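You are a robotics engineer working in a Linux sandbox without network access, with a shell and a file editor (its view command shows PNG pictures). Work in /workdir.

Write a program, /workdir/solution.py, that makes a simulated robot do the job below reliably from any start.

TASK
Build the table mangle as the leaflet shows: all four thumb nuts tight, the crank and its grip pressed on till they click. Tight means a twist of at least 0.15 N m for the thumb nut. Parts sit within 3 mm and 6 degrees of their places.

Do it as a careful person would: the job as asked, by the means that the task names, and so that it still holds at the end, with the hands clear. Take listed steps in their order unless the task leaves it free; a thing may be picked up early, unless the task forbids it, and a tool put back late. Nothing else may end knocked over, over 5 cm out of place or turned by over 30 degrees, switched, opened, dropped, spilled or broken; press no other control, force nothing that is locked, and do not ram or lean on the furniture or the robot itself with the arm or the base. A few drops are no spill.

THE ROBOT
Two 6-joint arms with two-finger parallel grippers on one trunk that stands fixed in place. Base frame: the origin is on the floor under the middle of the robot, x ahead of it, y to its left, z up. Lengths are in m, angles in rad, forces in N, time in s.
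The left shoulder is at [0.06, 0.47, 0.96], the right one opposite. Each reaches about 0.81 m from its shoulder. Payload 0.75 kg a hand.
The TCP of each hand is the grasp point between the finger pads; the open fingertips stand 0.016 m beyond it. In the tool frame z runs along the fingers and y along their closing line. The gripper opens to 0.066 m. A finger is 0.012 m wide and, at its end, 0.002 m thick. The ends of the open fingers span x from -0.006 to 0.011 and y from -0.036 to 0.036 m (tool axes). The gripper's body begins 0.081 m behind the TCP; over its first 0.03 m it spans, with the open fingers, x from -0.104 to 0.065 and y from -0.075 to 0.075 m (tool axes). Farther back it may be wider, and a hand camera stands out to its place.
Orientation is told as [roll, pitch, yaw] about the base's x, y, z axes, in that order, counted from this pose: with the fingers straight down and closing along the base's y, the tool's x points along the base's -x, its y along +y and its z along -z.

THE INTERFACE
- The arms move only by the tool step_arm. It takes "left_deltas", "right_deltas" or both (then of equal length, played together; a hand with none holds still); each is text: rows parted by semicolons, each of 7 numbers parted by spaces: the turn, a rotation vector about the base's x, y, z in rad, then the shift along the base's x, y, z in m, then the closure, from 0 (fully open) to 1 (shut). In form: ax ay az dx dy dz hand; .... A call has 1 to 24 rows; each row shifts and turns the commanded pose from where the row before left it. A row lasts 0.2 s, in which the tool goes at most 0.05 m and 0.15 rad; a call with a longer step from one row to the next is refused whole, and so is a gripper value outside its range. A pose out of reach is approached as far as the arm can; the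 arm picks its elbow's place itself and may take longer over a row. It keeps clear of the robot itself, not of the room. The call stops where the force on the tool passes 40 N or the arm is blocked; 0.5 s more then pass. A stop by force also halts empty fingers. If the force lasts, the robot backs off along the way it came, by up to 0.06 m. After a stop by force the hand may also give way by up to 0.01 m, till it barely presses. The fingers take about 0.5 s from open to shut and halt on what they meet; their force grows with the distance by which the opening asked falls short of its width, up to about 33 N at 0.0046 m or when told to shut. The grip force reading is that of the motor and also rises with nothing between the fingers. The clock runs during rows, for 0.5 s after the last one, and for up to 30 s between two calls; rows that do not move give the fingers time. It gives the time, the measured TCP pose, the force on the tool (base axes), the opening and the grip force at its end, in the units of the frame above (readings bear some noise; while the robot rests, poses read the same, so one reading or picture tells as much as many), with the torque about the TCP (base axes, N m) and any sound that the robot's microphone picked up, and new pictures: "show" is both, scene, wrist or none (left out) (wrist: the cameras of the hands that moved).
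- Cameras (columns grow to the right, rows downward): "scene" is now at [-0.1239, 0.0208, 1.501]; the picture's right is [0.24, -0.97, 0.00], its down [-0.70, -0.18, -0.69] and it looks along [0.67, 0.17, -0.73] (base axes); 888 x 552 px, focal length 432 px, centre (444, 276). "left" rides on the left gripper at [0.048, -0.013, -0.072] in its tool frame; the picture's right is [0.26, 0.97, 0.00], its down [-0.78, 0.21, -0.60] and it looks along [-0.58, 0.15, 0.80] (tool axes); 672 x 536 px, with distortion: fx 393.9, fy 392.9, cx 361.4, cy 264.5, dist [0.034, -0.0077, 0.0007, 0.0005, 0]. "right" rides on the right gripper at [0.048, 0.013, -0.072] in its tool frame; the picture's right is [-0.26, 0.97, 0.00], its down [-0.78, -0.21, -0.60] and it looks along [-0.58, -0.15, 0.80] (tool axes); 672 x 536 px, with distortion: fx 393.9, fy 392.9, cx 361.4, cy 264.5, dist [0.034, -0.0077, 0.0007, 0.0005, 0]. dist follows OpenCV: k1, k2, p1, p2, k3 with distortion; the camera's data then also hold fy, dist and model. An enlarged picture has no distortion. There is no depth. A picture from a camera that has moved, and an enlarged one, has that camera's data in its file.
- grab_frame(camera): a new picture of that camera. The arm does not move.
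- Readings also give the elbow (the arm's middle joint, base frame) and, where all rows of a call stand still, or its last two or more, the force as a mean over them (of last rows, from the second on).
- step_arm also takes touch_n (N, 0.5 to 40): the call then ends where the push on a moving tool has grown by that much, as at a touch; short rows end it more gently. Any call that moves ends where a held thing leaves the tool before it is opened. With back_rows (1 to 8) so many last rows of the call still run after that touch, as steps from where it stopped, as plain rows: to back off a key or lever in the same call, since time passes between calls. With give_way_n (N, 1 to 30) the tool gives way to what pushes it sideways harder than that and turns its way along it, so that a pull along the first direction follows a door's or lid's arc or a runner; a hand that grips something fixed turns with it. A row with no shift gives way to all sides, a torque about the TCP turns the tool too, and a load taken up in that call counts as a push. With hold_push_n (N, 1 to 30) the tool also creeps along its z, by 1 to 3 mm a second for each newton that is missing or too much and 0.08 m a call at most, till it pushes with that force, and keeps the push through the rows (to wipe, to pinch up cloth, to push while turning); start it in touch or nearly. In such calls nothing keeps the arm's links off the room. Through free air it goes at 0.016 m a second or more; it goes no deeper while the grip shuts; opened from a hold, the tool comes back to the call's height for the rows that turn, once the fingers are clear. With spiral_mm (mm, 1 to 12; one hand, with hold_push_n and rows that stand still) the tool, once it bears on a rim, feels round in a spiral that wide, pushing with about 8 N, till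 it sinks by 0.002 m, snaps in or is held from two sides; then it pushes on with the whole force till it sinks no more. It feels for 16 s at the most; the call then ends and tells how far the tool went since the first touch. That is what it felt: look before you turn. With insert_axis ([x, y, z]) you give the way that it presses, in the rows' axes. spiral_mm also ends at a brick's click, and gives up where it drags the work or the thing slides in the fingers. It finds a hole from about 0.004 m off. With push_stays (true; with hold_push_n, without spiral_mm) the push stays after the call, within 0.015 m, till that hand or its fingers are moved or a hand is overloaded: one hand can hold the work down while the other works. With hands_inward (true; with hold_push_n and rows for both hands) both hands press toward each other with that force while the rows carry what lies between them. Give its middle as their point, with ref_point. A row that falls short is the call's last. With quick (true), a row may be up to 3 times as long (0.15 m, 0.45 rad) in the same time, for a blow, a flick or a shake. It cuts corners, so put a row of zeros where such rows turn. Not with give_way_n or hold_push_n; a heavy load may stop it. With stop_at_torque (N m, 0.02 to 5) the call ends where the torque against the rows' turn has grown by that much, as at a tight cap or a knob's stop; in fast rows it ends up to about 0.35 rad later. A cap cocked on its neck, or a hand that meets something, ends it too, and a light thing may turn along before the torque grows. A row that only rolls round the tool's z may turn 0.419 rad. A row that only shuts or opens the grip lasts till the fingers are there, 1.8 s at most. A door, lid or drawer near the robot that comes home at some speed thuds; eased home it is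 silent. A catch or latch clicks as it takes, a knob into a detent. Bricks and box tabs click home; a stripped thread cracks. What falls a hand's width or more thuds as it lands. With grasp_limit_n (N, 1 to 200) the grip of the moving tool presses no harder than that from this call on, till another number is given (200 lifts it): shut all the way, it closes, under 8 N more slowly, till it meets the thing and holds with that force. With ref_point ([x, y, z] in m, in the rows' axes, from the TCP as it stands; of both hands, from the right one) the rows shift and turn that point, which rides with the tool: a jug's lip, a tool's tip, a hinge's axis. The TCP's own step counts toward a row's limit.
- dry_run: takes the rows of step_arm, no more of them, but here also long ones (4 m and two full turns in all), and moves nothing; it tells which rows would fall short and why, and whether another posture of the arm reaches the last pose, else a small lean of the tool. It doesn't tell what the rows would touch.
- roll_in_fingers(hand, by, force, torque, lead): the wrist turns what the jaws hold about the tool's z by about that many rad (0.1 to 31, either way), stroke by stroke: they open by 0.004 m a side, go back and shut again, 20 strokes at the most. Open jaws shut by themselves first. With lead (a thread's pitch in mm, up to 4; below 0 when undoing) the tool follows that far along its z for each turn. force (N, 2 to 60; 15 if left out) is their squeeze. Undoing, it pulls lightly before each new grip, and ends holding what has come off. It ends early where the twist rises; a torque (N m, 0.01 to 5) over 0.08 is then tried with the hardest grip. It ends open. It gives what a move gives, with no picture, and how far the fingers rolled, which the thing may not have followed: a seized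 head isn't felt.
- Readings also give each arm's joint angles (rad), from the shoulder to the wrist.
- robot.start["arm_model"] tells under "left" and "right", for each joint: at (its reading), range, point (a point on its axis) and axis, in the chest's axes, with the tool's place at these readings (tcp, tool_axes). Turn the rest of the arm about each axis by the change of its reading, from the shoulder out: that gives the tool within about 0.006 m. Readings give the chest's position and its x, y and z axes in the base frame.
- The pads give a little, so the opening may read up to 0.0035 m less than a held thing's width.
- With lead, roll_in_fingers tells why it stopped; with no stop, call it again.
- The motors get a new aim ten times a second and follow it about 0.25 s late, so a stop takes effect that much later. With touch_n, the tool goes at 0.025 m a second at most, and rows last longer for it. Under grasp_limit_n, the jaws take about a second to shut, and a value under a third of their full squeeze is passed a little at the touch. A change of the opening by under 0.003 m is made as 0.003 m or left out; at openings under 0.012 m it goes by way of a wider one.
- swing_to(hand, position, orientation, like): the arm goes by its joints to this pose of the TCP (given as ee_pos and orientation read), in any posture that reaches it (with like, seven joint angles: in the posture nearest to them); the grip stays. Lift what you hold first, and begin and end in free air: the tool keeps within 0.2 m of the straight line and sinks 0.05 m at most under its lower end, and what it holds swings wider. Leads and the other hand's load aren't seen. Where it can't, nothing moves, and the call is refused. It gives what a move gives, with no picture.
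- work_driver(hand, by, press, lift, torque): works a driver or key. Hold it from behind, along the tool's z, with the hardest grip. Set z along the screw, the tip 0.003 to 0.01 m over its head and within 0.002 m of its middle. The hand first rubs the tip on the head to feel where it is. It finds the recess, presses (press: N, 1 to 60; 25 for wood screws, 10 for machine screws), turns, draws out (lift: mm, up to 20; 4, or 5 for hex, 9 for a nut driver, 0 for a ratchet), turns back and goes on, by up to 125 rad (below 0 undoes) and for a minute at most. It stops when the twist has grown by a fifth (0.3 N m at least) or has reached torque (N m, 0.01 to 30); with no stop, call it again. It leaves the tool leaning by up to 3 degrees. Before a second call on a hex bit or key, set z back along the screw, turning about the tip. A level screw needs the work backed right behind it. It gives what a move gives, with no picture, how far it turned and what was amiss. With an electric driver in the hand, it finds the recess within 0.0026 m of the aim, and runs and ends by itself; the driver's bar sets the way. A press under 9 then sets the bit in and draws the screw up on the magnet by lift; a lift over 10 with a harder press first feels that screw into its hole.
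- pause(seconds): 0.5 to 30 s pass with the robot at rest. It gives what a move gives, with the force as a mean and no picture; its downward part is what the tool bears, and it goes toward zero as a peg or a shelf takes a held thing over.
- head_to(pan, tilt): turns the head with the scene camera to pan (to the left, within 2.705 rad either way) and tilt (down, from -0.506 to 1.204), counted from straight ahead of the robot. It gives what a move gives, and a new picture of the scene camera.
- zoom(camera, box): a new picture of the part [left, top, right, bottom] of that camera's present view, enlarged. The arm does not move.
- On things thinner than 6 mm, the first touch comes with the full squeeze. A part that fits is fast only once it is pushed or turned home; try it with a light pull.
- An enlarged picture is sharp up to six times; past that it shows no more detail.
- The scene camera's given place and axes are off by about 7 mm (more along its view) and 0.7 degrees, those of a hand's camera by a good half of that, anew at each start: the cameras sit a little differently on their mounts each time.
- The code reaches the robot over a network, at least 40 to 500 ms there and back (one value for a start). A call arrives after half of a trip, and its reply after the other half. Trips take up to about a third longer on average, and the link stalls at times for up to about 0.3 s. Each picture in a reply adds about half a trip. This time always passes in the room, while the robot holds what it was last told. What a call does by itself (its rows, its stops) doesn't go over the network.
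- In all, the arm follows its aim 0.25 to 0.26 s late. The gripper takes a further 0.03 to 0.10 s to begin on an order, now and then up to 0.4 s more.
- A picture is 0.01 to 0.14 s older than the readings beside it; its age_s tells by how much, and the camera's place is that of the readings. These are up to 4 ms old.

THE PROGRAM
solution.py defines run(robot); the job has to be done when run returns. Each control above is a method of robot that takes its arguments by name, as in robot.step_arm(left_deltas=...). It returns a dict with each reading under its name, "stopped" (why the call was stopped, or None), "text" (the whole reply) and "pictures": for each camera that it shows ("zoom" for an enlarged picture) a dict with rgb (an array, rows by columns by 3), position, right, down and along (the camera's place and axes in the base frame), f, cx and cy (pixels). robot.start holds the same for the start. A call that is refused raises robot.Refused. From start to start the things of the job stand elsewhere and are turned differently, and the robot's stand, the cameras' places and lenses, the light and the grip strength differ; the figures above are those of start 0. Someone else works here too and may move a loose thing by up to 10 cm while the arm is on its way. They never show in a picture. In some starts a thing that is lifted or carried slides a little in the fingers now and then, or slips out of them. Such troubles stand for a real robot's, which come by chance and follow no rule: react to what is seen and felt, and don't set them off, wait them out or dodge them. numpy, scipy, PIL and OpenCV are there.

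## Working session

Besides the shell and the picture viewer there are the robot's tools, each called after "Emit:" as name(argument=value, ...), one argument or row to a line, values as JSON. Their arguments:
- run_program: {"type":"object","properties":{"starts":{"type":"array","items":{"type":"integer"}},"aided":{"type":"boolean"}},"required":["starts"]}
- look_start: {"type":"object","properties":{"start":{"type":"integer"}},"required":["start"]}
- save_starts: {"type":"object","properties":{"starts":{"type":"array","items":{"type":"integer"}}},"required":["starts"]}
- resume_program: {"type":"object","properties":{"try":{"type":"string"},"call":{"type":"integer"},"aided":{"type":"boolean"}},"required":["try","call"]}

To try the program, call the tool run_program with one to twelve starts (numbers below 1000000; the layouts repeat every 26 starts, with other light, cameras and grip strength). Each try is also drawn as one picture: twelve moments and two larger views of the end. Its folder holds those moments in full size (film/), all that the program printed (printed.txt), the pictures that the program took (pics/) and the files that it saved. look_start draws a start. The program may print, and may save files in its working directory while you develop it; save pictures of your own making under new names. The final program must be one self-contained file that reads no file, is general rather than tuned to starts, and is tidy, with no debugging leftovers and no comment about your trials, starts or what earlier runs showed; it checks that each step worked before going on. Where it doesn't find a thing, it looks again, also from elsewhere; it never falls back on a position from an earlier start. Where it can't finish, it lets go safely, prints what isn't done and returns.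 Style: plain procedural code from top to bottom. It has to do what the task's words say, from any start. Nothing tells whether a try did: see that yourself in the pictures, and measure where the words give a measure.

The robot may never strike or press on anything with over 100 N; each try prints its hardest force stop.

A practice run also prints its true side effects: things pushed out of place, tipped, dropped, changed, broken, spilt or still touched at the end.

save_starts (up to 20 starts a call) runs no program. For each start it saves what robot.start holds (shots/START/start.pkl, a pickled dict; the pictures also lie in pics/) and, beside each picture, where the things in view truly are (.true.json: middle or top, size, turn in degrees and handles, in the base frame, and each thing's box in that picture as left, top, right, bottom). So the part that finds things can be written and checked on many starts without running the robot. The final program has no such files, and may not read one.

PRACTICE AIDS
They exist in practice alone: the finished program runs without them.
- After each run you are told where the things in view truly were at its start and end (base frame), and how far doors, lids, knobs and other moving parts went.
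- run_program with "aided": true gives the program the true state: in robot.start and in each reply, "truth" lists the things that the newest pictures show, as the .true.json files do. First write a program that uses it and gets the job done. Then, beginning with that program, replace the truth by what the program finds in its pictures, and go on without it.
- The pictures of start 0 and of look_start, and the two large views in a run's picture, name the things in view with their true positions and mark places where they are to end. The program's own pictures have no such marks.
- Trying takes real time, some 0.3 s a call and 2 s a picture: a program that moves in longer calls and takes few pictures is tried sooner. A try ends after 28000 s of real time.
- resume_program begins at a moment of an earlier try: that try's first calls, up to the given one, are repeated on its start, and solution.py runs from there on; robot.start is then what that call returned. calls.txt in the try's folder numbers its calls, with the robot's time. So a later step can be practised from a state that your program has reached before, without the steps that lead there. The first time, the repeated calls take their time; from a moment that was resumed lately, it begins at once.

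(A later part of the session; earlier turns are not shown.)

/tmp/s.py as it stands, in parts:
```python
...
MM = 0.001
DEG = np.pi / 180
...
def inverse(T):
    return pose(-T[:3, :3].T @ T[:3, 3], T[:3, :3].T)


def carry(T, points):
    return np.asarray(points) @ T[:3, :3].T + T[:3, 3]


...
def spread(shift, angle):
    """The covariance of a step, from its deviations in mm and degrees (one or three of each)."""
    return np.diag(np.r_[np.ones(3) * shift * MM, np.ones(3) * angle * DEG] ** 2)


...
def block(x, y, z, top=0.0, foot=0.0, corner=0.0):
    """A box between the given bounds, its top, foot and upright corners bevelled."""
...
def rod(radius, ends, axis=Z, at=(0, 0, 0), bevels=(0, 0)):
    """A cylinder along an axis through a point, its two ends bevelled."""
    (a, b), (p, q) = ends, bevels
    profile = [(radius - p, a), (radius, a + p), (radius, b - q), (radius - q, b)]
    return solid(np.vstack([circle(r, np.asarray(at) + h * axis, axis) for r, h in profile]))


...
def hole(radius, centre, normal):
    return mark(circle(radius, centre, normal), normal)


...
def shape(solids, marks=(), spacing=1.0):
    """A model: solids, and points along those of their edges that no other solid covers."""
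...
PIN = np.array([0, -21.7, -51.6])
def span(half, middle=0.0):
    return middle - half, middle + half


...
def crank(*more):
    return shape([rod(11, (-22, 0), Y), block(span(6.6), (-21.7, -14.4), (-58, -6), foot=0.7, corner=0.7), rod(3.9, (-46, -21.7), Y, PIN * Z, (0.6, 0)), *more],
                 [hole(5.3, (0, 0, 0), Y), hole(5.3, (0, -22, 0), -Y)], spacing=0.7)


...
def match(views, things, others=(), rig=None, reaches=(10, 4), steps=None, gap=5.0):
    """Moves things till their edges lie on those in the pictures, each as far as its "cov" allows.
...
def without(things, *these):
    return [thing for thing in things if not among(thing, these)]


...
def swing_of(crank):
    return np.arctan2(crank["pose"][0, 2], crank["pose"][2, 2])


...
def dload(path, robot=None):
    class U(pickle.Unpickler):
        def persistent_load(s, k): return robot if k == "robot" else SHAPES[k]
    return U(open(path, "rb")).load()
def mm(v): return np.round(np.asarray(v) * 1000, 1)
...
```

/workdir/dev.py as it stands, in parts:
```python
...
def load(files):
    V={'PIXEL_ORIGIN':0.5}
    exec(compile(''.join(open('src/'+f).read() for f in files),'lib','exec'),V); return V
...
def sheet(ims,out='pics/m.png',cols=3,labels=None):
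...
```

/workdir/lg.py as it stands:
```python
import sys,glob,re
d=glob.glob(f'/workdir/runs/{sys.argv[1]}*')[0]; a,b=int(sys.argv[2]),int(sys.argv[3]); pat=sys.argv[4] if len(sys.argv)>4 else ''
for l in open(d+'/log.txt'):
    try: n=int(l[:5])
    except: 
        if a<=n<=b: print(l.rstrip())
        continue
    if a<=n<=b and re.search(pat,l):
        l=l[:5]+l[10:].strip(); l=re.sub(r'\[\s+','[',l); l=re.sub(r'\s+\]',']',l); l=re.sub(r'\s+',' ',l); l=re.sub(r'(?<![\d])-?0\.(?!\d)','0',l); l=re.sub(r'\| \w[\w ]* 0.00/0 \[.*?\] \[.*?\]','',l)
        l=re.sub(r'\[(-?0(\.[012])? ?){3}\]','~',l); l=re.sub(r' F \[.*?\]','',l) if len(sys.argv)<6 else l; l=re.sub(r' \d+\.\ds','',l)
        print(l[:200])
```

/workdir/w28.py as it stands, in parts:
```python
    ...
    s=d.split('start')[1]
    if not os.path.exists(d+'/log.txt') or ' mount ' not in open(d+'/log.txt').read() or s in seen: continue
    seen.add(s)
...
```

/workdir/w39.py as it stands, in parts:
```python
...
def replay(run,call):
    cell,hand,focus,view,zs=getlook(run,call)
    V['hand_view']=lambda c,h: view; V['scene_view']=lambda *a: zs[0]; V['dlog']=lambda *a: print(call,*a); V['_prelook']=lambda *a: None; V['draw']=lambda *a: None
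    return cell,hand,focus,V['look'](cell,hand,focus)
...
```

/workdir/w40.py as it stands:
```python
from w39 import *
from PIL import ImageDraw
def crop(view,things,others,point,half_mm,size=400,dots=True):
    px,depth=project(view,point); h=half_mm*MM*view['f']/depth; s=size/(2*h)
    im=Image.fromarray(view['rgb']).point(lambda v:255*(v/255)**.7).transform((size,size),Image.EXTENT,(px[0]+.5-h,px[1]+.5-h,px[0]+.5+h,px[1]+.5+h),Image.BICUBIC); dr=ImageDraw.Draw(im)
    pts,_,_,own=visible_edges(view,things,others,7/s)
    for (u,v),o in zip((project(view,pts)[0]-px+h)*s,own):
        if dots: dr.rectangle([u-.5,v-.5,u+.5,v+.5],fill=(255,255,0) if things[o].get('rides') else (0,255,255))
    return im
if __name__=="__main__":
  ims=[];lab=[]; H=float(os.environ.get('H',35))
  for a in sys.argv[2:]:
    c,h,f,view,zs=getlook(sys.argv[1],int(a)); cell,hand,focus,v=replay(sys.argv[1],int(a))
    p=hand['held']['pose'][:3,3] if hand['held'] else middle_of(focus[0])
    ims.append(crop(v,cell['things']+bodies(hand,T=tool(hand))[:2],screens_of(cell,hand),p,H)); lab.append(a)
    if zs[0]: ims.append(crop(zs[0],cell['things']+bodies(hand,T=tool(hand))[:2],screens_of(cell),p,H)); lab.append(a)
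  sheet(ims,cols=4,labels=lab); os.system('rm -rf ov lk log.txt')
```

```bash
cd /workdir && ls shots | head -40; python - <<'E'
import json,glob
seen=set()
for f in sorted(glob.glob('shots/*/pics/*.true.json'))[:200]:
    d=json.load(open(f))
    L=d if isinstance(d,list) else d.get('things',d)
    for t in L:
        if isinstance(t,dict) and ('crank' in t.get('name','') or 'grip' in t.get('name','')):
            k=(t['name'],str(t.get('size')))
            if k not in seen: seen.add(k); print(f,t)
E
cat runs/031_start174/printed.txt | tail -30; cat src/30_vision.py
```

```text
0
1
10
11
12
13
14
15
16
17
18
19
2
20
21
22
23
24
25
3
4
5
6
7
8
9
shots/10/pics/000_left.true.json {'name': 'crank', 'centre': [0.399, -0.246, 0.759], 'size': [0.069, 0.021, 0.046], 'yaw': -16.0, 'tilt': 90, 'foot_top_z': [0.747, 0.772]}
AMISS ['the buffer seems to sit off its place', 'the buffer seems to sit off its place']


# ---------------------------------------------------------------- pictures

def view_of(picture):
    """A picture without distortion, with its camera's pose."""
    rgb, f, cx, cy = np.ascontiguousarray(picture["rgb"]), picture["f"], picture["cx"], picture["cy"]
    valid = np.ones(rgb.shape[:2], np.uint8)
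    if "dist" in picture:
        lens = np.array([[f, 0, cx], [0, picture["fy"], cy], [0, 0, 1]])
        plain = np.array([[f, 0, cx], [0, f, cy], [0, 0, 1]])
        maps = cv2.initUndistortRectifyMap(lens, np.array(picture["dist"], float), None, plain, rgb.shape[1::-1], cv2.CV_32FC1)
        rgb, valid = cv2.remap(rgb, *maps, cv2.INTER_CUBIC), cv2.remap(valid, *maps, cv2.INTER_NEAREST)
    u, _, vt = np.linalg.svd(np.column_stack([picture["right"], picture["down"], picture["along"]]))
    told = pose(picture["position"], u @ vt)
    valid = cv2.erode(valid, np.ones((7, 7), np.uint8), borderValue=0)
    return {"rgb": rgb, "valid": valid, "f": f, "centre": np.array([cx, cy]) - 0.5, "told": told, "pose": told, "smooth": {}}


def project(view, points):
    local = carry(inverse(view["pose"]), points)
    return view["centre"] + view["f"] * local[..., :2] / np.maximum(local[..., 2:], 0.005), local[..., 2]


def sight_line(view, pixel):
    return unit(view["pose"][:3, :3] @ np.r_[(np.asarray(pixel) - view["centre"]) / view["f"], 1])


def smoothed(view, blur):
    """The picture with its dark tones lifted, blurred by so many pixels."""
    if blur not in view["smooth"]:
        tones = np.log(np.arange(256, dtype=np.float32) + 45) * 110
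        view["smooth"][blur] = cv2.GaussianBlur(tones[view["rgb"]], (0, 0), blur)
    return view["smooth"][blur]


def hidden(view, points, pixels, things):
    """Which points the things hide from the camera."""
    out = np.zeros(len(points), bool)
    if not len(points):
        return out
    low, high = pixels.min(0), pixels.max(0)
    for thing in things:
        model, back = thing["shape"], inverse(thing["pose"])
        middle, distance = project(view, middle_of(thing))
        reach = 2 * view["f"] * model["radius"] / max(distance - model["radius"], 1e-4)
        if not in_view(view, thing) or np.any(middle + reach < low) or np.any(middle - reach > high):
            continue
        eye, local = carry(back, view["pose"][:3, 3]), carry(back, points)
        local = local + unit(eye - local) * 0.25 * MM
        for body in model["solids"]:
            outline, depth = project(view, carry(thing["pose"], body["corners"]))
            near = ~out
            if depth.min() > 0.006:
                near &= np.all((pixels >= outline.min(0)) & (pixels <= outline.max(0)), axis=1)
            if near.any() and depth.max() > 0:
                normals, offsets = body["planes"][:, :3], body["planes"][:, 3] + 0.04 * MM - thing.get("margin", 0)
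                start, end = local[near] @ normals.T + offsets, normals @ eye + offsets
                crossing = start / np.where(np.abs(start - end) < 1e-12, 1e-12, start - end)
                enter = np.where(start > 0, np.where(end < start, crossing, 9), 0).max(axis=1)
                leave = np.where((end > 0) & (start <= 0), crossing, 1).min(axis=1)
                out[near] = (enter < leave) & (end.max() > 0)
    return out


def visible_edges(view, group, others, gap):
    """Points on the edges of a group of things that the view shows, about gap pixels apart.

    Gives the points, their edges' normals in the picture (outward on an outline), whether they lie
    on an outline, and the thing that each belongs to.
    """
    found, height, width = [np.zeros((0, 9))], *view["valid"].shape
    for index, thing in enumerate(group):
        if not in_view(view, thing):
            continue
        model, T = thing["shape"], thing["pose"]
        to_eye = carry(inverse(T), view["pose"][:3, 3]) - model["points"]
        distance = np.linalg.norm(to_eye, axis=1)
        f1, f2 = (model["n1"] * to_eye).sum(1) / distance, (model["n2"] * to_eye).sum(1) / distance
        outline = (f1 > 0) != (f2 > 0)
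        keep = (outline | (np.minimum(f1, f2) > 0.08) & model["sharp"]) & (model["rank"] * gap * distance < model["length"] * view["f"])
        points, along = carry(T, model["points"][keep]), model["along"][keep] @ T[:3, :3].T
        outward = (model["n1"] + model["n2"])[keep] @ T[:3, :3].T
        pixels, depth = project(view, points)
        tangent = project(view, points + along * 1e-4)[0] - pixels
        normals = unit(tangent[:, ::-1] * [1, -1])
        normals *= np.where(((project(view, points + outward * 1e-4)[0] - pixels) * normals).sum(1) < 0, -1, 1)[:, None]
        column, row = np.clip(np.round(pixels), 0, [width - 1, height - 1]).astype(int).T
        good = (depth > 0.02) & (view["valid"][row, column] > 0) & (np.linalg.norm(tangent, axis=1) * depth > 0.25e-4 * view["f"])
        found.append(np.c_[points, normals, outline[keep], np.full(len(points), index), pixels][good])
    found = np.vstack(found)
    found = found[~hidden(view, found[:, :3], found[:, 7:], list(group) + list(others))]
    return found[:, :3], found[:, 3:5], found[:, 5] > 0, found[:, 6].astype(int)


def edge_candidates(view, pixels, normals, reach):
    """For each pixel the strongest edges across its normal: their offsets and strengths (0 to 1)."""
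    blur = 0.7 if reach < 8 else 1.2 if reach < 20 else 2.0
    stride = 0.5 if reach < 8 else 1.0
    offsets = np.arange(-reach - 1, reach + 1.01, stride)
    line = pixels[:, None] + offsets[None, :, None] * normals[:, None]
    image, tangents = smoothed(view, blur), normals[:, None, ::-1] * [1, -1]
    slopes = [np.gradient(cv2.remap(image, (line + side * blur * tangents).astype(np.float32), None, cv2.INTER_CUBIC,
                                    borderMode=cv2.BORDER_REPLICATE), stride, axis=1) for side in (-2.0, 0.0, 2.0)]
    slope = np.linalg.norm(sum(slopes) / 3, axis=2) - 0.25 * np.linalg.norm(slopes[0] - slopes[2], axis=2)
    left, middle, right = slope[:, :-2], slope[:, 1:-1], slope[:, 2:]
    peaks = np.where((middle > left) & (middle >= right), np.maximum(middle - 0.6, 0), 0)
    best = np.argsort(-peaks, axis=1)[:, :5]
    left, middle, right, peaks = (np.take_along_axis(a, best, 1) for a in (left, middle, right, peaks))
    exact = 0.5 * (left - right) / np.minimum(left - 2 * middle + right, -1e-6)
    return offsets[1:-1][best] + stride * np.clip(exact, -0.5, 0.5), peaks / (peaks + 4.0 / blur)


def edge_slopes(view, points, normals, pivot):
    """How far a step about the pivot moves the points across their edges, in pixels."""
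    R = view["pose"][:3, :3]
    local = (points - view["pose"][:3, 3]) @ R
    across = np.c_[normals, -(normals * local[:, :2]).sum(1) / local[:, 2]] * view["f"] / local[:, 2:] @ R.T
    return np.c_[across, np.cross(points - pivot, across)]


def in_view(view, thing):
    local, radius = carry(inverse(view["pose"]), middle_of(thing)), thing["shape"]["radius"]
    low, high = -view["centre"] / view["f"], (view["valid"].shape[::-1] - view["centre"]) / view["f"]
    return bool(np.all(local[:2] - low * local[2] > -radius * np.hypot(1, low)) and np.all(high * local[2] - local[:2] > -radius * np.hypot(1, high)))


def match(views, things, others=(), rig=None, reaches=(10, 4), steps=None, gap=5.0):
    """Moves things till their edges lie on those in the pictures, each as far as its "cov" allows.

    The rig, a hand or the head, may move as well and takes along the views and things that ride on
    it. steps[0] is the rig's step about its pivot and steps[1:] are those of the things about their
    middles. Each thing gets a score, the share of its edge points that found an edge.
    """
    rig = rig or {"pivot": np.zeros(3)}
    steps = np.zeros((len(things) + 1, 6)) if steps is None else steps.copy()
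    pivots = [rig["pivot"]] + [middle_of(thing) for thing in things]
    free = [k for k, item in enumerate([rig] + things) if "cov" in item]
    weight = block_diag(*[np.linalg.inv(([rig] + things)[k]["cov"]) for k in free])
    riding = np.array([thing.get("rides", False) for thing in things], int)
    seen, hits, owners = 0 * weight, np.zeros(0), np.zeros(0, int)
    for reach in tuple(reaches) + (None,):
        lift = nudge(steps[0], pivots[0])
        here = [ridden(dict(thing, pose=nudge(step, pivot) @ thing["pose"]), lift) for thing, step, pivot in zip(things, steps[1:], pivots[1:])]
        shifted = [ridden(view, lift) for view in views]
        if reach is None:
            break
        data = []
        for view in shifted:
            screens = [ridden(thing, lift) for thing in list(others) + view.get("screens", [])]
            points, normals, _, owner = visible_edges(view, here, screens, gap if reach < 8 else 1.5 * gap)
            if len(points):
                slopes = np.zeros((len(points), len(steps), 6))
                slopes[:, 0] = edge_slopes(view, points, normals, pivots[0] + steps[0, :3]) * (riding[owner] - view.get("rides", 0))[:, None]
                slopes[np.arange(len(points)), owner + 1] = edge_slopes(view, points, normals, np.array([middle_of(t) for t in here])[owner])
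                data.append((slopes[:, free].reshape(len(points), -1), owner, *edge_candidates(view, project(view, points)[0], normals, reach)))
        if not data:
            continue
        slopes, owners, offsets, strengths = (np.concatenate(part) for part in zip(*data))
        step = np.zeros(len(weight))
        for width in np.geomspace(reach / 2, max(0.7, reach / 7), 7):
            share = strengths * np.exp(-0.5 * ((offsets - (slopes @ step)[:, None]) / width) ** 2)
            total = share.sum(1) + 1e-9
            trust = total / (total + 0.2) * np.minimum(total, 1) / (2 * width) ** 2
            seen = slopes.T @ (slopes * trust[:, None])
            step = np.linalg.solve(seen + weight, slopes.T @ (trust * (share * offsets).sum(1) / total) - weight @ steps[free].ravel())
        steps[free] += step.reshape(-1, 6)
        hits = (strengths * np.exp(-0.5 * (offsets - (slopes @ step)[:, None]) ** 2)).max(axis=1)
    covs = np.linalg.inv(seen + weight)
    covs = {k: covs[6 * n:6 * n + 6, 6 * n:6 * n + 6] for n, k in enumerate(free)}
    counts = np.bincount(owners, minlength=len(things))
    scores = np.bincount(owners, hits, len(things)) / np.maximum(counts, 1)
    return {"steps": steps, "things": here, "views": shifted, "covs": covs, "scores": scores, "counts": counts, "lift": lift,
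            "score": hits.sum() / (len(hits) + 5), "strain": float(steps[free].ravel() @ weight @ steps[free].ravel())}


def merit(fit):
    return fit["score"] - 0.002 * fit["strain"]


def ridden(item, lift):
    return dict(item, pose=lift @ item["pose"]) if item.get("rides") else item


def edge_fields(image, blur=1.0):
    """How strongly each pixel lies on an edge, as the cosine and sine of twice the edge's angle."""
    gx, gy = cv2.Sobel(image, -1, 1, 0) / 8, cv2.Sobel(image, -1, 0, 1) / 8
    xx, xy, yy = (gx * gx).sum(2), (gx * gy).sum(2), (gy * gy).sum(2)
    power = np.sqrt(xx + yy) + 1e-6
    return [cv2.GaussianBlur(a / power / (power + 6), (0, 0), blur) for a in (xx - yy, 2 * xy)]


def fields_of(view, scale):
    if ("fields", scale) not in view["smooth"]:
        view["smooth"]["fields", scale] = edge_fields(smoothed(view, 0.7 if scale == 1 else 0.6 * scale)[::scale, ::scale])
    return view["smooth"]["fields", scale]


def best_shifts(view, group, others, reach, count):
    """The shifts in the picture, of up to reach pixels, at which the group's edges meet most edges."""
    scale = max(1, int(round(reach / 20)))
    points, normals, _, _ = visible_edges(view, group, others, 3.0 * scale)
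    if len(points) < 8:
        return []
    half = int(reach / scale) + 1
    fields = [np.pad(field, (half, half + 1)) for field in fields_of(view, scale)]
    total = np.zeros((2 * half + 1,) * 2, np.float32)
    for (u, v), (nx, ny) in zip(np.round(project(view, points)[0] / scale).astype(int), normals):
        window = np.s_[v:v + 2 * half + 1, u:u + 2 * half + 1]
        total += (nx * nx - ny * ny) * fields[0][window] + 2 * nx * ny * fields[1][window]
    rows, columns = np.nonzero(total == cv2.dilate(total, np.ones((5, 5), np.uint8)))
    order = np.argsort(-total[rows, columns])[:count]
    return [(total[rows[k], columns[k]] / len(points), (np.array([columns[k], rows[k]]) - half) * scale) for k in order]


def search(view, things, others=(), rig=None, count=3):
    """Like match, from several starts. What may be far off is the rig or, with none, the one thing."""
    points = visible_edges(view, things, others, 8.0)[0]
    if len(points) < 4:
        return match([view], things, others, rig, (4,))
    cov, pivot, row, sign = (rig["cov"], rig["pivot"], 0, -1) if rig else (things[0]["cov"], middle_of(things[0]), 1, 1)
    slopes = np.stack([sign * edge_slopes(view, points, np.tile(axis, (len(points), 1)), pivot) for axis in np.eye(2)], axis=1)
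    common = slopes.mean(0)
    gain = cov @ common.T @ np.linalg.inv(common @ cov @ common.T + np.eye(2))
    reach = min(3 * np.sqrt(np.linalg.eigvalsh(common @ cov @ common.T)[-1]), 160)
    rest = np.linalg.cholesky(cov - gain @ common @ cov + 1e-12 * np.eye(6))
    _, sizes, modes = np.linalg.svd(slopes.reshape(-1, 6) @ rest / np.sqrt(len(points)), full_matrices=False)
    starts = []
    for share in (0, -1, 1, -2, 2)[:1 if sizes[0] < 3 else 3 if sizes[0] < 6 else 5] if reach > 6 else ():
        steps = np.zeros((len(things) + 1, 6))
        steps[row] = share * rest @ modes[0]
        bent = match([view], things, others, rig, (), steps)
        for value, shift in best_shifts(bent["views"][0], bent["things"], [ridden(t, bent["lift"]) for t in others], reach, count):
            start = steps.copy()
            start[row] += gain @ shift
            starts.append((value, start))
    starts.sort(key=lambda start: -start[0])
    starts = [start for value, start in starts[:count] if value > 0.75 * starts[0][0]] or [None]
    reaches = (int(np.clip(2.5 * sizes[0], 8, 30)), 8, 4)[int(sizes[0] < 4):]
    return max((match([view], things, others, rig, reaches, start) for start in starts), key=merit)


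def wood_of(view, things):
    """Where the picture shows the board's wood, where it ought to, and where that can be told: on the table and on the green things."""
    board, table = (silhouette(view, [thing for thing in things if thing["name"] == name]) for name in ("board", "table"))
    green = [thing for thing in things if thing["name"] in ("base", "frame", "top bar") and not thing.get("rides")]
    rest = [thing for thing in without(things, *green) if thing["name"] not in ("board", "table")]
    zone = table * view["valid"] > cv2.dilate(silhouette(view, rest), np.ones((5, 5), np.uint8))
    due, tones = board > silhouette(view, green), smoothed(view, 0.7)
    if min((zone & due).sum(), (zone & ~due).sum()) < 500:
        return due, due, zone & False
    red = tones[..., 0] - tones[..., 1]
    return red > 0.6 * np.median(red[zone & due]) + 0.4 * np.median(red[zone & ~due]), due, zone


def sampled(image, pixels):
    column, row = np.moveaxis(np.clip(np.round(pixels), 0, np.array(image.shape[1::-1]) - 1).astype(int), -1, 0)
    return image[row, column]


def scatter(view, things, others, rig=None, count=4):
    """Matches from the best of many random steps within the "cov" of the rig or, with none, of the one thing. The wood's border guides a rig too."""
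    cov, pivot, row, sign = (rig["cov"], rig["pivot"], 0, -1) if rig else (things[0]["cov"], middle_of(things[0]), 1, 1)
    rng, root = np.random.default_rng(0), np.linalg.cholesky(cov + 1e-12 * np.eye(6))
    points, normals = visible_edges(view, things, others, 9.0)[:2]
    points, normals = points[::1 + len(points) // 300], normals[::1 + len(points) // 300]
    (nx, ny), (shown, due, zone) = normals.T, wood_of(view, things + others)
    to_wood = 8.0 * zone.any() * sum(side * sampled(due, project(view, points)[0] + 2 * side * normals) for side in BOTH)
    weights = np.column_stack([nx * nx - ny * ny, 2 * nx * ny, ny * to_wood, nx * to_wood]).ravel()
    steps = rng.standard_normal((1, 2400, 6)) * rng.choice([0.4, 0.8, 1.3], (1, 2400, 1)) @ root.T
    for scale, keep in ((4, 24), (2, 1)):
        fields = np.dstack([*fields_of(view, scale), *np.gradient(cv2.GaussianBlur(shown.astype(np.float32), (0, 0), 0.8 * scale)[::scale, ::scale])])
        swung = np.cross(steps[..., None, 3:], points - pivot)
        pixels = project(view, points + sign * (steps[..., None, :3] + swung) + np.cross(steps[..., None, 3:], swung) / 2)[0]
        values = sampled(fields, pixels / scale).reshape(*steps.shape[:2], -1) @ weights
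        order = np.argsort(-values, axis=1)[:, :keep]
        best, values = np.take_along_axis(steps, order[..., None], 1).reshape(-1, 6), np.take_along_axis(values, order, 1).ravel()
        steps = best[:, None] + 0.12 * rng.standard_normal((len(best), 60, 6)) @ root.T
    starts, lever = [np.zeros(6)], np.repeat([1, 0.1 if rig else things[0]["shape"]["radius"]], 3)
    for step in best[np.argsort(-values)]:
        if len(starts) <= count and all(norm((step - start) * lever) > 2 * MM for start in starts):
            starts.append(step)
    return [match([view], things, others, rig, (7, 4) if rig else (10, 6, 4), np.outer(np.eye(len(things) + 1)[row], start)) for start in starts]


def silhouette(view, things):
    """The pixels that the things cover. Edges that pass behind the camera are cut off before it."""
    mask, near = np.zeros(view["valid"].shape, np.uint8), 0.01
    for thing in things:
        for body in thing["shape"]["solids"] if in_view(view, thing) else ():
            corners, ends = carry(thing["pose"], body["corners"]), carry(thing["pose"], body["edges"][:, :2])
            depth = project(view, ends)[1] - near
            cut = depth[:, 0] * depth[:, 1] < 0
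            (a, b), (p, q) = ends[cut].transpose(1, 0, 2), depth[cut].T
            points = np.vstack([corners[project(view, corners)[1] > near], a + (b - a) * (p / (p - q))[:, None]])
            if len(points):
                cv2.fillConvexPoly(mask, cv2.convexHull(np.round(project(view, points)[0] * 8).astype(np.int32)), 1, shift=3)
    return mask
```

```bash
cd /workdir && cat w39.py lk.py dv.py; python lg.py 031_start156 1880 1933 "" F | cut -c1-170; cat src/70_survey.py
```

```text
from lk import *
import sys
def replay(run,call):
    cell,hand,focus,view,zs=getlook(run,call)
    V['hand_view']=lambda c,h: view; V['scene_view']=lambda *a: zs[0]; V['dlog']=lambda *a: print(call,*a); V['_prelook']=lambda *a: None; V['draw']=lambda *a: None
    return cell,hand,focus,V['look'](cell,hand,focus)
if __name__=="__main__":
  for c in sys.argv[2:]: replay(sys.argv[1],int(c))
from dv import *
def picmap(d):
    C=[int(l.split()[0]) for l in open(d+'/calls.txt') if 'grab_frame' in l or 'zoom' in l or 'head_to' in l]
    return dict(zip(C,[f for f in pics(d) if not os.path.basename(f).startswith('000_')]))
def getlook(run,call):
    """cell/hand/focus before the look that ended at this call, and its hand view"""
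    d=glob.glob(f'runs/{run}*')[0]; L=sorted(glob.glob(d+'/lk/*.pkl')); N=np.array([int(f[-8:-4]) for f in L]); k=np.nonzero(N<=call)[0][-1]
    s=dload(L[k]); P=picmap(d); hand=s['hand']
    view=dict(view_of(picture(P[N[k]])),pose=tool(hand)@hand['mount'],rides=True); zs=[]
    for n in (N[k]+1,N[k]-1):
        z=P.get(n); zv=None
        if z and 'zoom' in z: zv=view_of(picture(z)); zv['pose']=s['cell']['scene']['fix']@zv['told']
        zs.append(zv)
    return s['cell'],hand,s['focus'],view,zs
from dev import *
import time
os.system('python build.py out=/tmp/s.py'); V={}; exec(open('/tmp/s.py').read(),V); globals().update({k:v for k,v in V.items() if k[0]!='_'})
def ck(run,tag): 
    d=glob.glob(f'runs/{run}*')[0]; return d,dload(sorted(glob.glob(d+f'/ck_*{tag}.pkl'))[-1])
def pics(d): return sorted(glob.glob(d+'/pics/*.png'),key=lambda f:int(os.path.basename(f).split('_')[0]))
1880 move r 3 by [-0.3 5.9 0.5] miss [0 -0.4 1.5] F [10.0, 5.8, -4.6] C
1881 push 6 [-3. -154.3 78.] [1. -8. -4.]
1882 push 10 [-3.1 -154. 78.1] [2. -9. -5.]
1883 push 14 [-2.3 -153.3 80.7] [-6. -19. -3.]
1884 push 18 [-1.6 -151.1 84.6] [5. -14. -7.]
1885 push 22 [-1.6 -150.8 85.] [5. -19. -8.]
1886 push 26 [-1.6 -150.6 85.5] [8. -18. -11.]
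1887 push 30 [-0.9 -150.2 86.9] [2. -26. -8.]
1888 push 34 [-0.4 -149.3 89.6] [7. -27. -9.]
1889 STOPPED step_arm stopped in row 4 (right hand): the arm was blocked (hand on something outside); the commanded pose is now the measured one
1889 push 38 [0 -150.9 88.8] [-6. -2. 0]
1892 move r 3 by [-3.8 -4.3 -18.1] miss [0.2 -0.7 0.7] F [-7.0, -3.5, 0.5]
1892 move r 6 by [-0.2 -30. -0.1] miss [0.2 -0.7 0.7] F [-7.0, -3.5, 0.5]
1892 stance ('right', array([4., 9., -3.]), array([-7., 5., 5.]))
1893 fingers 13.0 -> 12.6 0.0
1894 move r 3 by [-1.2 -4.9 -15.6] miss [-0.8 0.5 0.3] F [-7.5, -3.8, 0.2]
1895 HOLD_DOWN
1896 fingers 0.0 -> 0.0 24.8
1898 move l 34 by [414.3 -480.7 -72.8] miss [-2.4 1.5 -3.4] F [-8.0, 6.5, -6.0]
1899 look l [2.8 0.5 3.9] [0.1 -0.4 0.5]
1900 move l 5 by [-0.3 -1.7 -37.6] miss [2. 0 1.1] F [-2.8, 1.7, -3.0]
1901 settle [-1.8 0.1 -0.8 0.1 0 0] -> 1.4 in 1
1902 move l 2 by [1. -0.5 -4.3] miss [0.3 -2.1 2.5] F [-11.0, 8.5, -4.6] C
1903 push 18 [-10.9 28.6 199.5] [11. -7. 25.]
1906 look r [3.3 -1.3 2.5] [0.6 -0.4 0.1] | crank 0.61/348 [-1.6 2.1 -0.2] [-0.7 3. 0.5]
1907 move r 4 by [-2.4 21. -1.5] miss [1.7 -0.4 2.] F [11.3, 7.1, -4.4]
1909 look r ~ ~ | crank 0.62/334 ~ ~
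1910 move r 2 by [-1.4 8.6 -1.4] miss [-0.7 -1.3 -0.7] F [6.5, 3.9, -4.2]
1912 look r ~ ~ | crank 0.58/304 ~ ~
1915 look r [-0.3 0.1 0] ~ | crank 0.56/299 ~ ~
1915 settle [0.3 0.2 0.2 0 0 0] -> 0.4 in 0
1916 move r 3 by [0.3 5.7 0.2] miss [1.6 -1.9 -0.9] F [3.6, 2.4, -2.4] C
1917 push 8 [0.7 -153.3 75.4] [-13. -17. 1.]
1918 push 16 [0.6 -152.5 76.6] [-10. -25. -1.]
1919 push 24 [0.5 -152. 77.2] [9. -16. -11.]
1920 STOPPED step_arm stopped in row 4 (right hand): the arm was blocked (hand on something outside); the commanded pose is now the measured one
1920 TEXT step_arm heard: snap
1920 push 40 [1.2 -152.1 79.8] [-2. -1. 0] snap
1923 move r 3 by [-2.3 -3.4 -17.3] miss [0.5 -1.4 -0.9] F [3.1, 2.8, -3.6]
1923 move r 5 by [-0.3 -30. -0.5] miss [0.5 -1.4 -0.9] F [3.1, 2.8, -3.6]
1926 move l 3 by [-12.4 5.3 -55.7] miss [0.9 0.9 -2.4] F [-1.8, 1.8, -1.7]
1926 move l 6 by [0 0 45.] miss [0.9 0.9 -2.4] F [-1.8, 1.8, -1.7]
1926 press_home = True
1926 SCOUT
1928 move l 35 by [-421. 490.2 38.9] miss [-0.1 0.2 1.1] F [2.1, 3.2, 0.5]
1930 move r 24 by [-27.2 -52.2 17.1] miss [-1.2 0.2 -2.] F [16.9, 9.4, -2.2]
1931 fingers 66.0 -> 65.9 0.0
1932 look r [-1.1 -0.3 -0.1] [0 0.3 0.4]
1932 scout = dict
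1933 swing 6.3 -> 2.0 0.64 hub [-0.7 -112.3 76.1] base ~ ~
1933 seated True [-0.7 -112.3 76.1] [0 2. -0.1] seat [-1.2 -113.5 76.1] ~
1933 fit_part = True
1933 === STEP 17 ('grip', 0) real 5688 cpu 251
1933 HANG_CRANK
1933 hang_crank = True
1933 plan grip [-182.4 -362.7 11.2] [-0.3 -0.1 102.2] right cost 2.1 n1 w22 z@pick [-3. -3. -9.] z@stop [7. 3. -7.] goal
1933 PICK
1933 REACH_FOR


# ---------------------------------------------------------------- getting to know the bench

PARKED = {"left": np.array([-1.0, -0.45, 2.0, 0, 1.5, 0]), "right": np.array([-0.15, -0.45, 2.0, 0, 1.5, 0])}
BENCH_HEIGHT = 0.75


def park(cell, hand):
    if np.abs(hand["q"] - PARKED[hand["side"]]).max() > 0.15:
        travel(cell, hand, PARKED[hand["side"]])


def other_hand(cell, hand):
    return cell["hands"]["left" if hand["side"] == "right" else "right"]


def corners_of(x, y, z):
    return np.array([(a, b, c) for a in x for b in y for c in z]) * MM


def find_bench(cell):
    """Finds the board in the head's picture and makes the middle of the base the origin."""
    view = view_of(take_readings(cell, cell["robot"].grab_frame(camera="scene"))["pictures"]["scene"])
    bench = [thing_at(name, np.eye(4)) for name in ("board", "holders", "base")]
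    aim, fits = on_level(view, view["centre"], BENCH_HEIGHT), []
    for x in (-0.2, -0.1, 0, 0.1, 0.2):
        for y in (-0.12, 0, 0.12):
            guess = dict(view, pose=pose(-aim - [x, y, 0]) @ view["told"], rides=True)
            fits.append(search(guess, bench, rig={"pivot": guess["pose"][:3, 3], "cov": spread((45, 45, 15), 0.7)}, count=2))
    fit = max(fits, key=lambda fit: fit["score"] * min(1.0, fit["counts"].sum() / 300))
    if fit["score"] < 0.35:
        return False
    found = fit["views"][0]["pose"]
    cell["origin"] = view["told"][:3, 3] - found[:3, 3]
    cell["scene"] = {"pose": found, "f": view["f"], "centre": view["centre"], "size": view["valid"].shape[::-1], "fix": found @ inverse(view["told"])}
    cell["things"], cell["mounted"]["base", 0] = bench, bench[2]
    for hand in cell["hands"].values():
        hand["shoulder"] = hand["shoulder"] - cell["origin"]
        hand["read"] = pose(-cell["origin"]) @ hand["read"]
    return True


def board_views(cell):
    """Three enlarged pictures of the board, with both arms out of the way."""
    for hand in cell["hands"].values():
        park(cell, hand)
    views = [dict(scene_view(cell, corners_of((-245, 125), y, (0, 30))), rides=True) for y in ((120, 395), (-140, 200), (-395, -120))]
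    fit = match(views, fixed(cell["things"]), screens_of(cell), {"pivot": views[0]["pose"][:3, 3], "cov": spread(5, 0.4)}, (10, 6, 4))
    cell["scene"].update(pose=fit["lift"] @ cell["scene"]["pose"], fix=fit["lift"] @ cell["scene"]["fix"])
    return [dict(view, rides=False) for view in fit["views"]]


def survey(cell):
    """Looks over the board from the head, forgets the loose parts that are gone and finds those that are missing."""
    views = board_views(cell)
    for thing in [thing for thing in cell["things"] if thing["name"] in KINDS and not thing.get("mounted") and not thing.get("rides")]:
        fit = match(views, [thing], without(cell["things"], thing) + screens_of(cell), None, (4,), gap=3.0)
        if fit["counts"][0] > 40 and fit["score"] < 0.25:
            cell["things"] = without(cell["things"], thing)
    for _ in range(2):
        find_parts(cell, views, screens_of(cell))


def mangle_view(cell, y):
    """A picture from the head of a stretch of the mangle. Where the mangle has slid as a whole, that is noted."""
    base, built = cell["mounted"]["base", 0], [thing for thing in cell["things"] if thing.get("mounted") or thing["name"] == "base"]
    view = scene_view(cell, carry(base["pose"], corners_of((-60, 60), y, (0, 150))))
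    rig = {"pivot": base["pose"][:3, 3], "cov": spread((5, 5, 0.01), (0.01, 0.01, 1.5))}
    fit = search(dict(view, rides=True), fixed(built), screens_of(cell) + without(cell["things"], *built), rig)
    if fit["score"] > 0.35 and norm(fit["steps"][0] * [1, 1, 1, 0, 0, 0.1]) > 1.5 * MM:
        for thing in built:
            thing["pose"] = inverse(fit["lift"]) @ thing["pose"]
    return view


def inspect(cell, parts):
    """Looks from the head at how parts sit in the mangle, with both arms out of the way."""
    for hand in cell["hands"].values():
        park(cell, hand)
    views = [dict(mangle_view(cell, y), rides=True) for y in ((-150, 0), (0, 115))]
    things = parts + fixed(without(cell["things"], *parts))
    fit = match(views, things, screens_of(cell), {"pivot": views[0]["pose"][:3, 3], "cov": spread(1.5, 0.1)}, (10, 6, 4))
    for part, found, score, count in zip(parts, fit["things"], fit["scores"], fit["counts"]):
        if count > 30:
            part.update(pose=found["pose"] if score > 0.28 else part["pose"], score=max(score, part["score"]))


def from_above(hand, point, spin):
    """Orientations of the tool for looking down at a point, rolled by about spin, each with its cost."""
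    outward = unit((point - hand["shoulder"]) * [1, 1, 0])
    turns = [(turn(np.cross(outward, Z) * lean) @ turn_between(X, outward) @ FINGERS_DOWN @ turn((spin + roll) * Z), roll)
             for lean, roll in product(np.arange(-20, 61, 10) * DEG, np.arange(-30, 31, 15) * DEG)]
    return [(R, abs(roll) + 2 * angle_between(R @ hand["mount"][:3, 2], -Z) ** 2) for R, roll in turns]


def scout(cell, hand, point, distance, turns):
    """A view of a place from a hand's camera, in the cheapest orientation that has room. None if there is none."""
    obstacles, camera = cell["things"] + screens_of(cell)[:3], hand["mount"]
    options = [(pose(point - R @ (camera[:3, 3] + (distance + more) * camera[:3, 2]), R), cost + 25 * more) for R, cost in turns for more in (0, 0.05)]
    for cost, T in sorted(((cost + posture_cost(hand, T, 0), T) for T, cost in options), key=lambda option: option[0]):
        if cost < NEVER / 2 and room_at(hand, T, OPENING, obstacles, 0.02) >= 0.02:
            park(cell, other_hand(cell, hand))
            travel(cell, hand, reachable(hand, T))
            if hand["closure"] > 0.05:
                set_fingers(cell, hand, OPENING)
            if hand["mount score"] < 0.8:
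                calibrate_mount(cell, hand)
            view = look(cell, hand)
            return view and dict(view, screens=screens_of(cell, hand)[3:] + fixed_fingers(hand))
    return None


def views_round(cell, point, distance):
    """Views of a place from three sides, by the nearer hand."""
    hand = min(cell["hands"].values(), key=lambda hand: norm(point - hand["shoulder"]))
    return list(filter(None, [scout(cell, hand, point, distance, from_above(hand, point, spin)) for spin in (1.3, 0, -1.3)]))


def search_bench(cell, name):
    """Looks for a part from the head, then with the hands all over the bench."""
    survey(cell)
    for x, y in ((60, 300), (60, -300), (-150, 290), (-150, -290), (0, 0), (-170, 0), (190, 300), (190, -300)):
        if not loose_parts(cell, name):
            find_parts(cell, views_round(cell, np.array([x, y, 0]) * MM, 0.3), screens_of(cell)[:3], [name])


def study(cell, part):
    """Finds anew, from close by and from several sides, what lies where a doubtful part was thought to be."""
    name, point = part["name"], middle_of(part)
    views = views_round(cell, point, 0.16 + 1.5 * part["shape"]["radius"])
    forget(cell, part)
    known = loose_parts(cell, name)
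    find_parts(cell, views, screens_of(cell)[:3], [name], [dict(part, cov=LEANING if part["leaning"] else RESTING)])
    near = [thing for thing in without(loose_parts(cell, name), *known) if norm(middle_of(thing) - point) < 0.04]
    for thing in near:
        thing.update(studied=True, failed=part.get("failed", []), patience=part.get("patience", 2))
    if not near and views:
        cell["blanks"].append((name, point))
    elif not views:
        cell["things"].append(dict(part, studied=True))


def loose_parts(cell, name):
    return [thing for thing in cell["things"] if thing["name"] == name and not thing.get("mounted")]


def set_up(robot):
    """Finds the bench and the parts, and lets both hands learn where they truly are."""
    cell = {"robot": robot, "origin": np.zeros(3), "chest": np.array(robot.start["chest position"]), "things": [], "mounted": {}, "sounds": "",
            "blanks": [], "hands": {side: new_hand(side, robot.start) for side in ("left", "right")}}
    for side, hand in cell["hands"].items():
        raised = hand["q"] - [0, 0.2, 0, 0, 0, 0]
        follow(cell, hand, joint_line(hand, hand["q"], raised) + joint_line(hand, raised, PARKED[side]))
    pan, tilt = robot.start["head pan, tilt"]
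    for turn_by, nod in ((0, 0), (0.15, 0.1), (-0.15, 0.1), (0, -0.15)):
        if turn_by or nod:
            robot.head_to(pan=pan + turn_by, tilt=min(tilt + nod, 1.2))
        if find_bench(cell):
            survey(cell)
            for hand, y in ((cell["hands"]["right"], -0.25), (cell["hands"]["left"], 0.27)):
                points = [(np.array([x, y, 0]), spin) for x, spin in ((-0.12, 0), (0.02, 1.2), (0.02, -1.2))]
                views = [scout(cell, hand, point, 0.33, from_above(hand, point, spin)) for point, spin in points]
                find_parts(cell, list(filter(None, views)), screens_of(cell)[:3])
            return cell
    return None
```

```bash
cd /workdir && cat > w41.py <<'E'
from w40 import *
import re
ims=[];lab=[]
for run in sys.argv[1:]:
    d=glob.glob(f'runs/{run}*')[0]; L=open(d+'/log.txt').read().split('\n')
    n17=[int(l.split()[0]) for l in L if '=== STEP 17' in l][0]
    call=[int(l.split()[0]) for l in L if 'scout = dict' in l and int(l.split()[0])<=n17][-1]
    cell,hand,focus,v=replay(run,call)
    c2=dload(glob.glob(d+'/ck_*s17.pkl')[0])['cell']; crank=c2['mounted']['crank',0]
    things=c2['things']
    body=dict(crank,shape=shape([rod(11, (-22, 0), Y), block(span(6.6), (-21.7, -14.4), (-58, -6), foot=0.7, corner=0.7)],[hole(5.3, (0, 0, 0), Y), hole(5.3, (0, -22, 0), -Y)], spacing=0.7),cov=spread(1,1))
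    pin=dict(crank,shape=shape([rod(3.9, (-46, -21.7), Y, PIN * Z, (0.6, 0))],spacing=.5),cov=spread(1,.1))
    fit=match([v],[body,pin],without(things,crank),None,(4,4,3),gap=2)
    rel=inverse(fit['things'][0]['pose'])@fit['things'][1]['pose']
    eye=carry(inverse(crank['pose']),v['pose'][:3,3])
    print(run,call,'pin rel',mm(carry(rel,(PIN-12*Y)*MM)-(PIN-12*Y)*MM),fit['scores'].round(2),'eye',mm(eye),'swing',swing_of(crank)/DEG)
    ims.append(crop(v,[dict(crank,pose=fit['things'][0]['pose'])],without(things,crank),carry(crank['pose'],np.array([0,-25,-25])*MM),45,800)); lab.append(run)
sheet(ims,cols=2,labels=lab); os.system('rm -rf ov lk log.txt')
E
python w41.py 031_start156 031_start174 031_start181 030_start137
```

```text
1932 look r 1.3s [-1.1 -0.3 -0.1] [0.  0.3 0.4] 
031_start156 1932 pin rel [-0.4  1.2  0.6] [0.7 0.6] eye [ -50.9 -209.    50.5] swing 2.0064304469708434
1119 look r 1.4s [ 0.2 -1.   0.4] [-0.  -0.4 -0.2] 
031_start174 1119 pin rel [-0.2  1.3  0.2] [0.7 0.6] eye [ -19.9 -212.8   70.7] swing 0.22287651740045603
1166 look r 1.2s [-1.8 -1.8 -2. ] [0.  0.3 0.4] 
031_start181 1166 pin rel [ 0.1 -0.8  0.4] [0.8 0.6] eye [ -34.4 -213.8   62.3] swing 2.7634685655085316
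436 look l 0.4s [-0.7  1.3  1. ] [ 0.5 -0.2  0.1] 
030_start137 436 pin rel [0. 0. 0.] [0. 0.] eye [-144.9  376.7   99.7] swing -1.057848290103666
```

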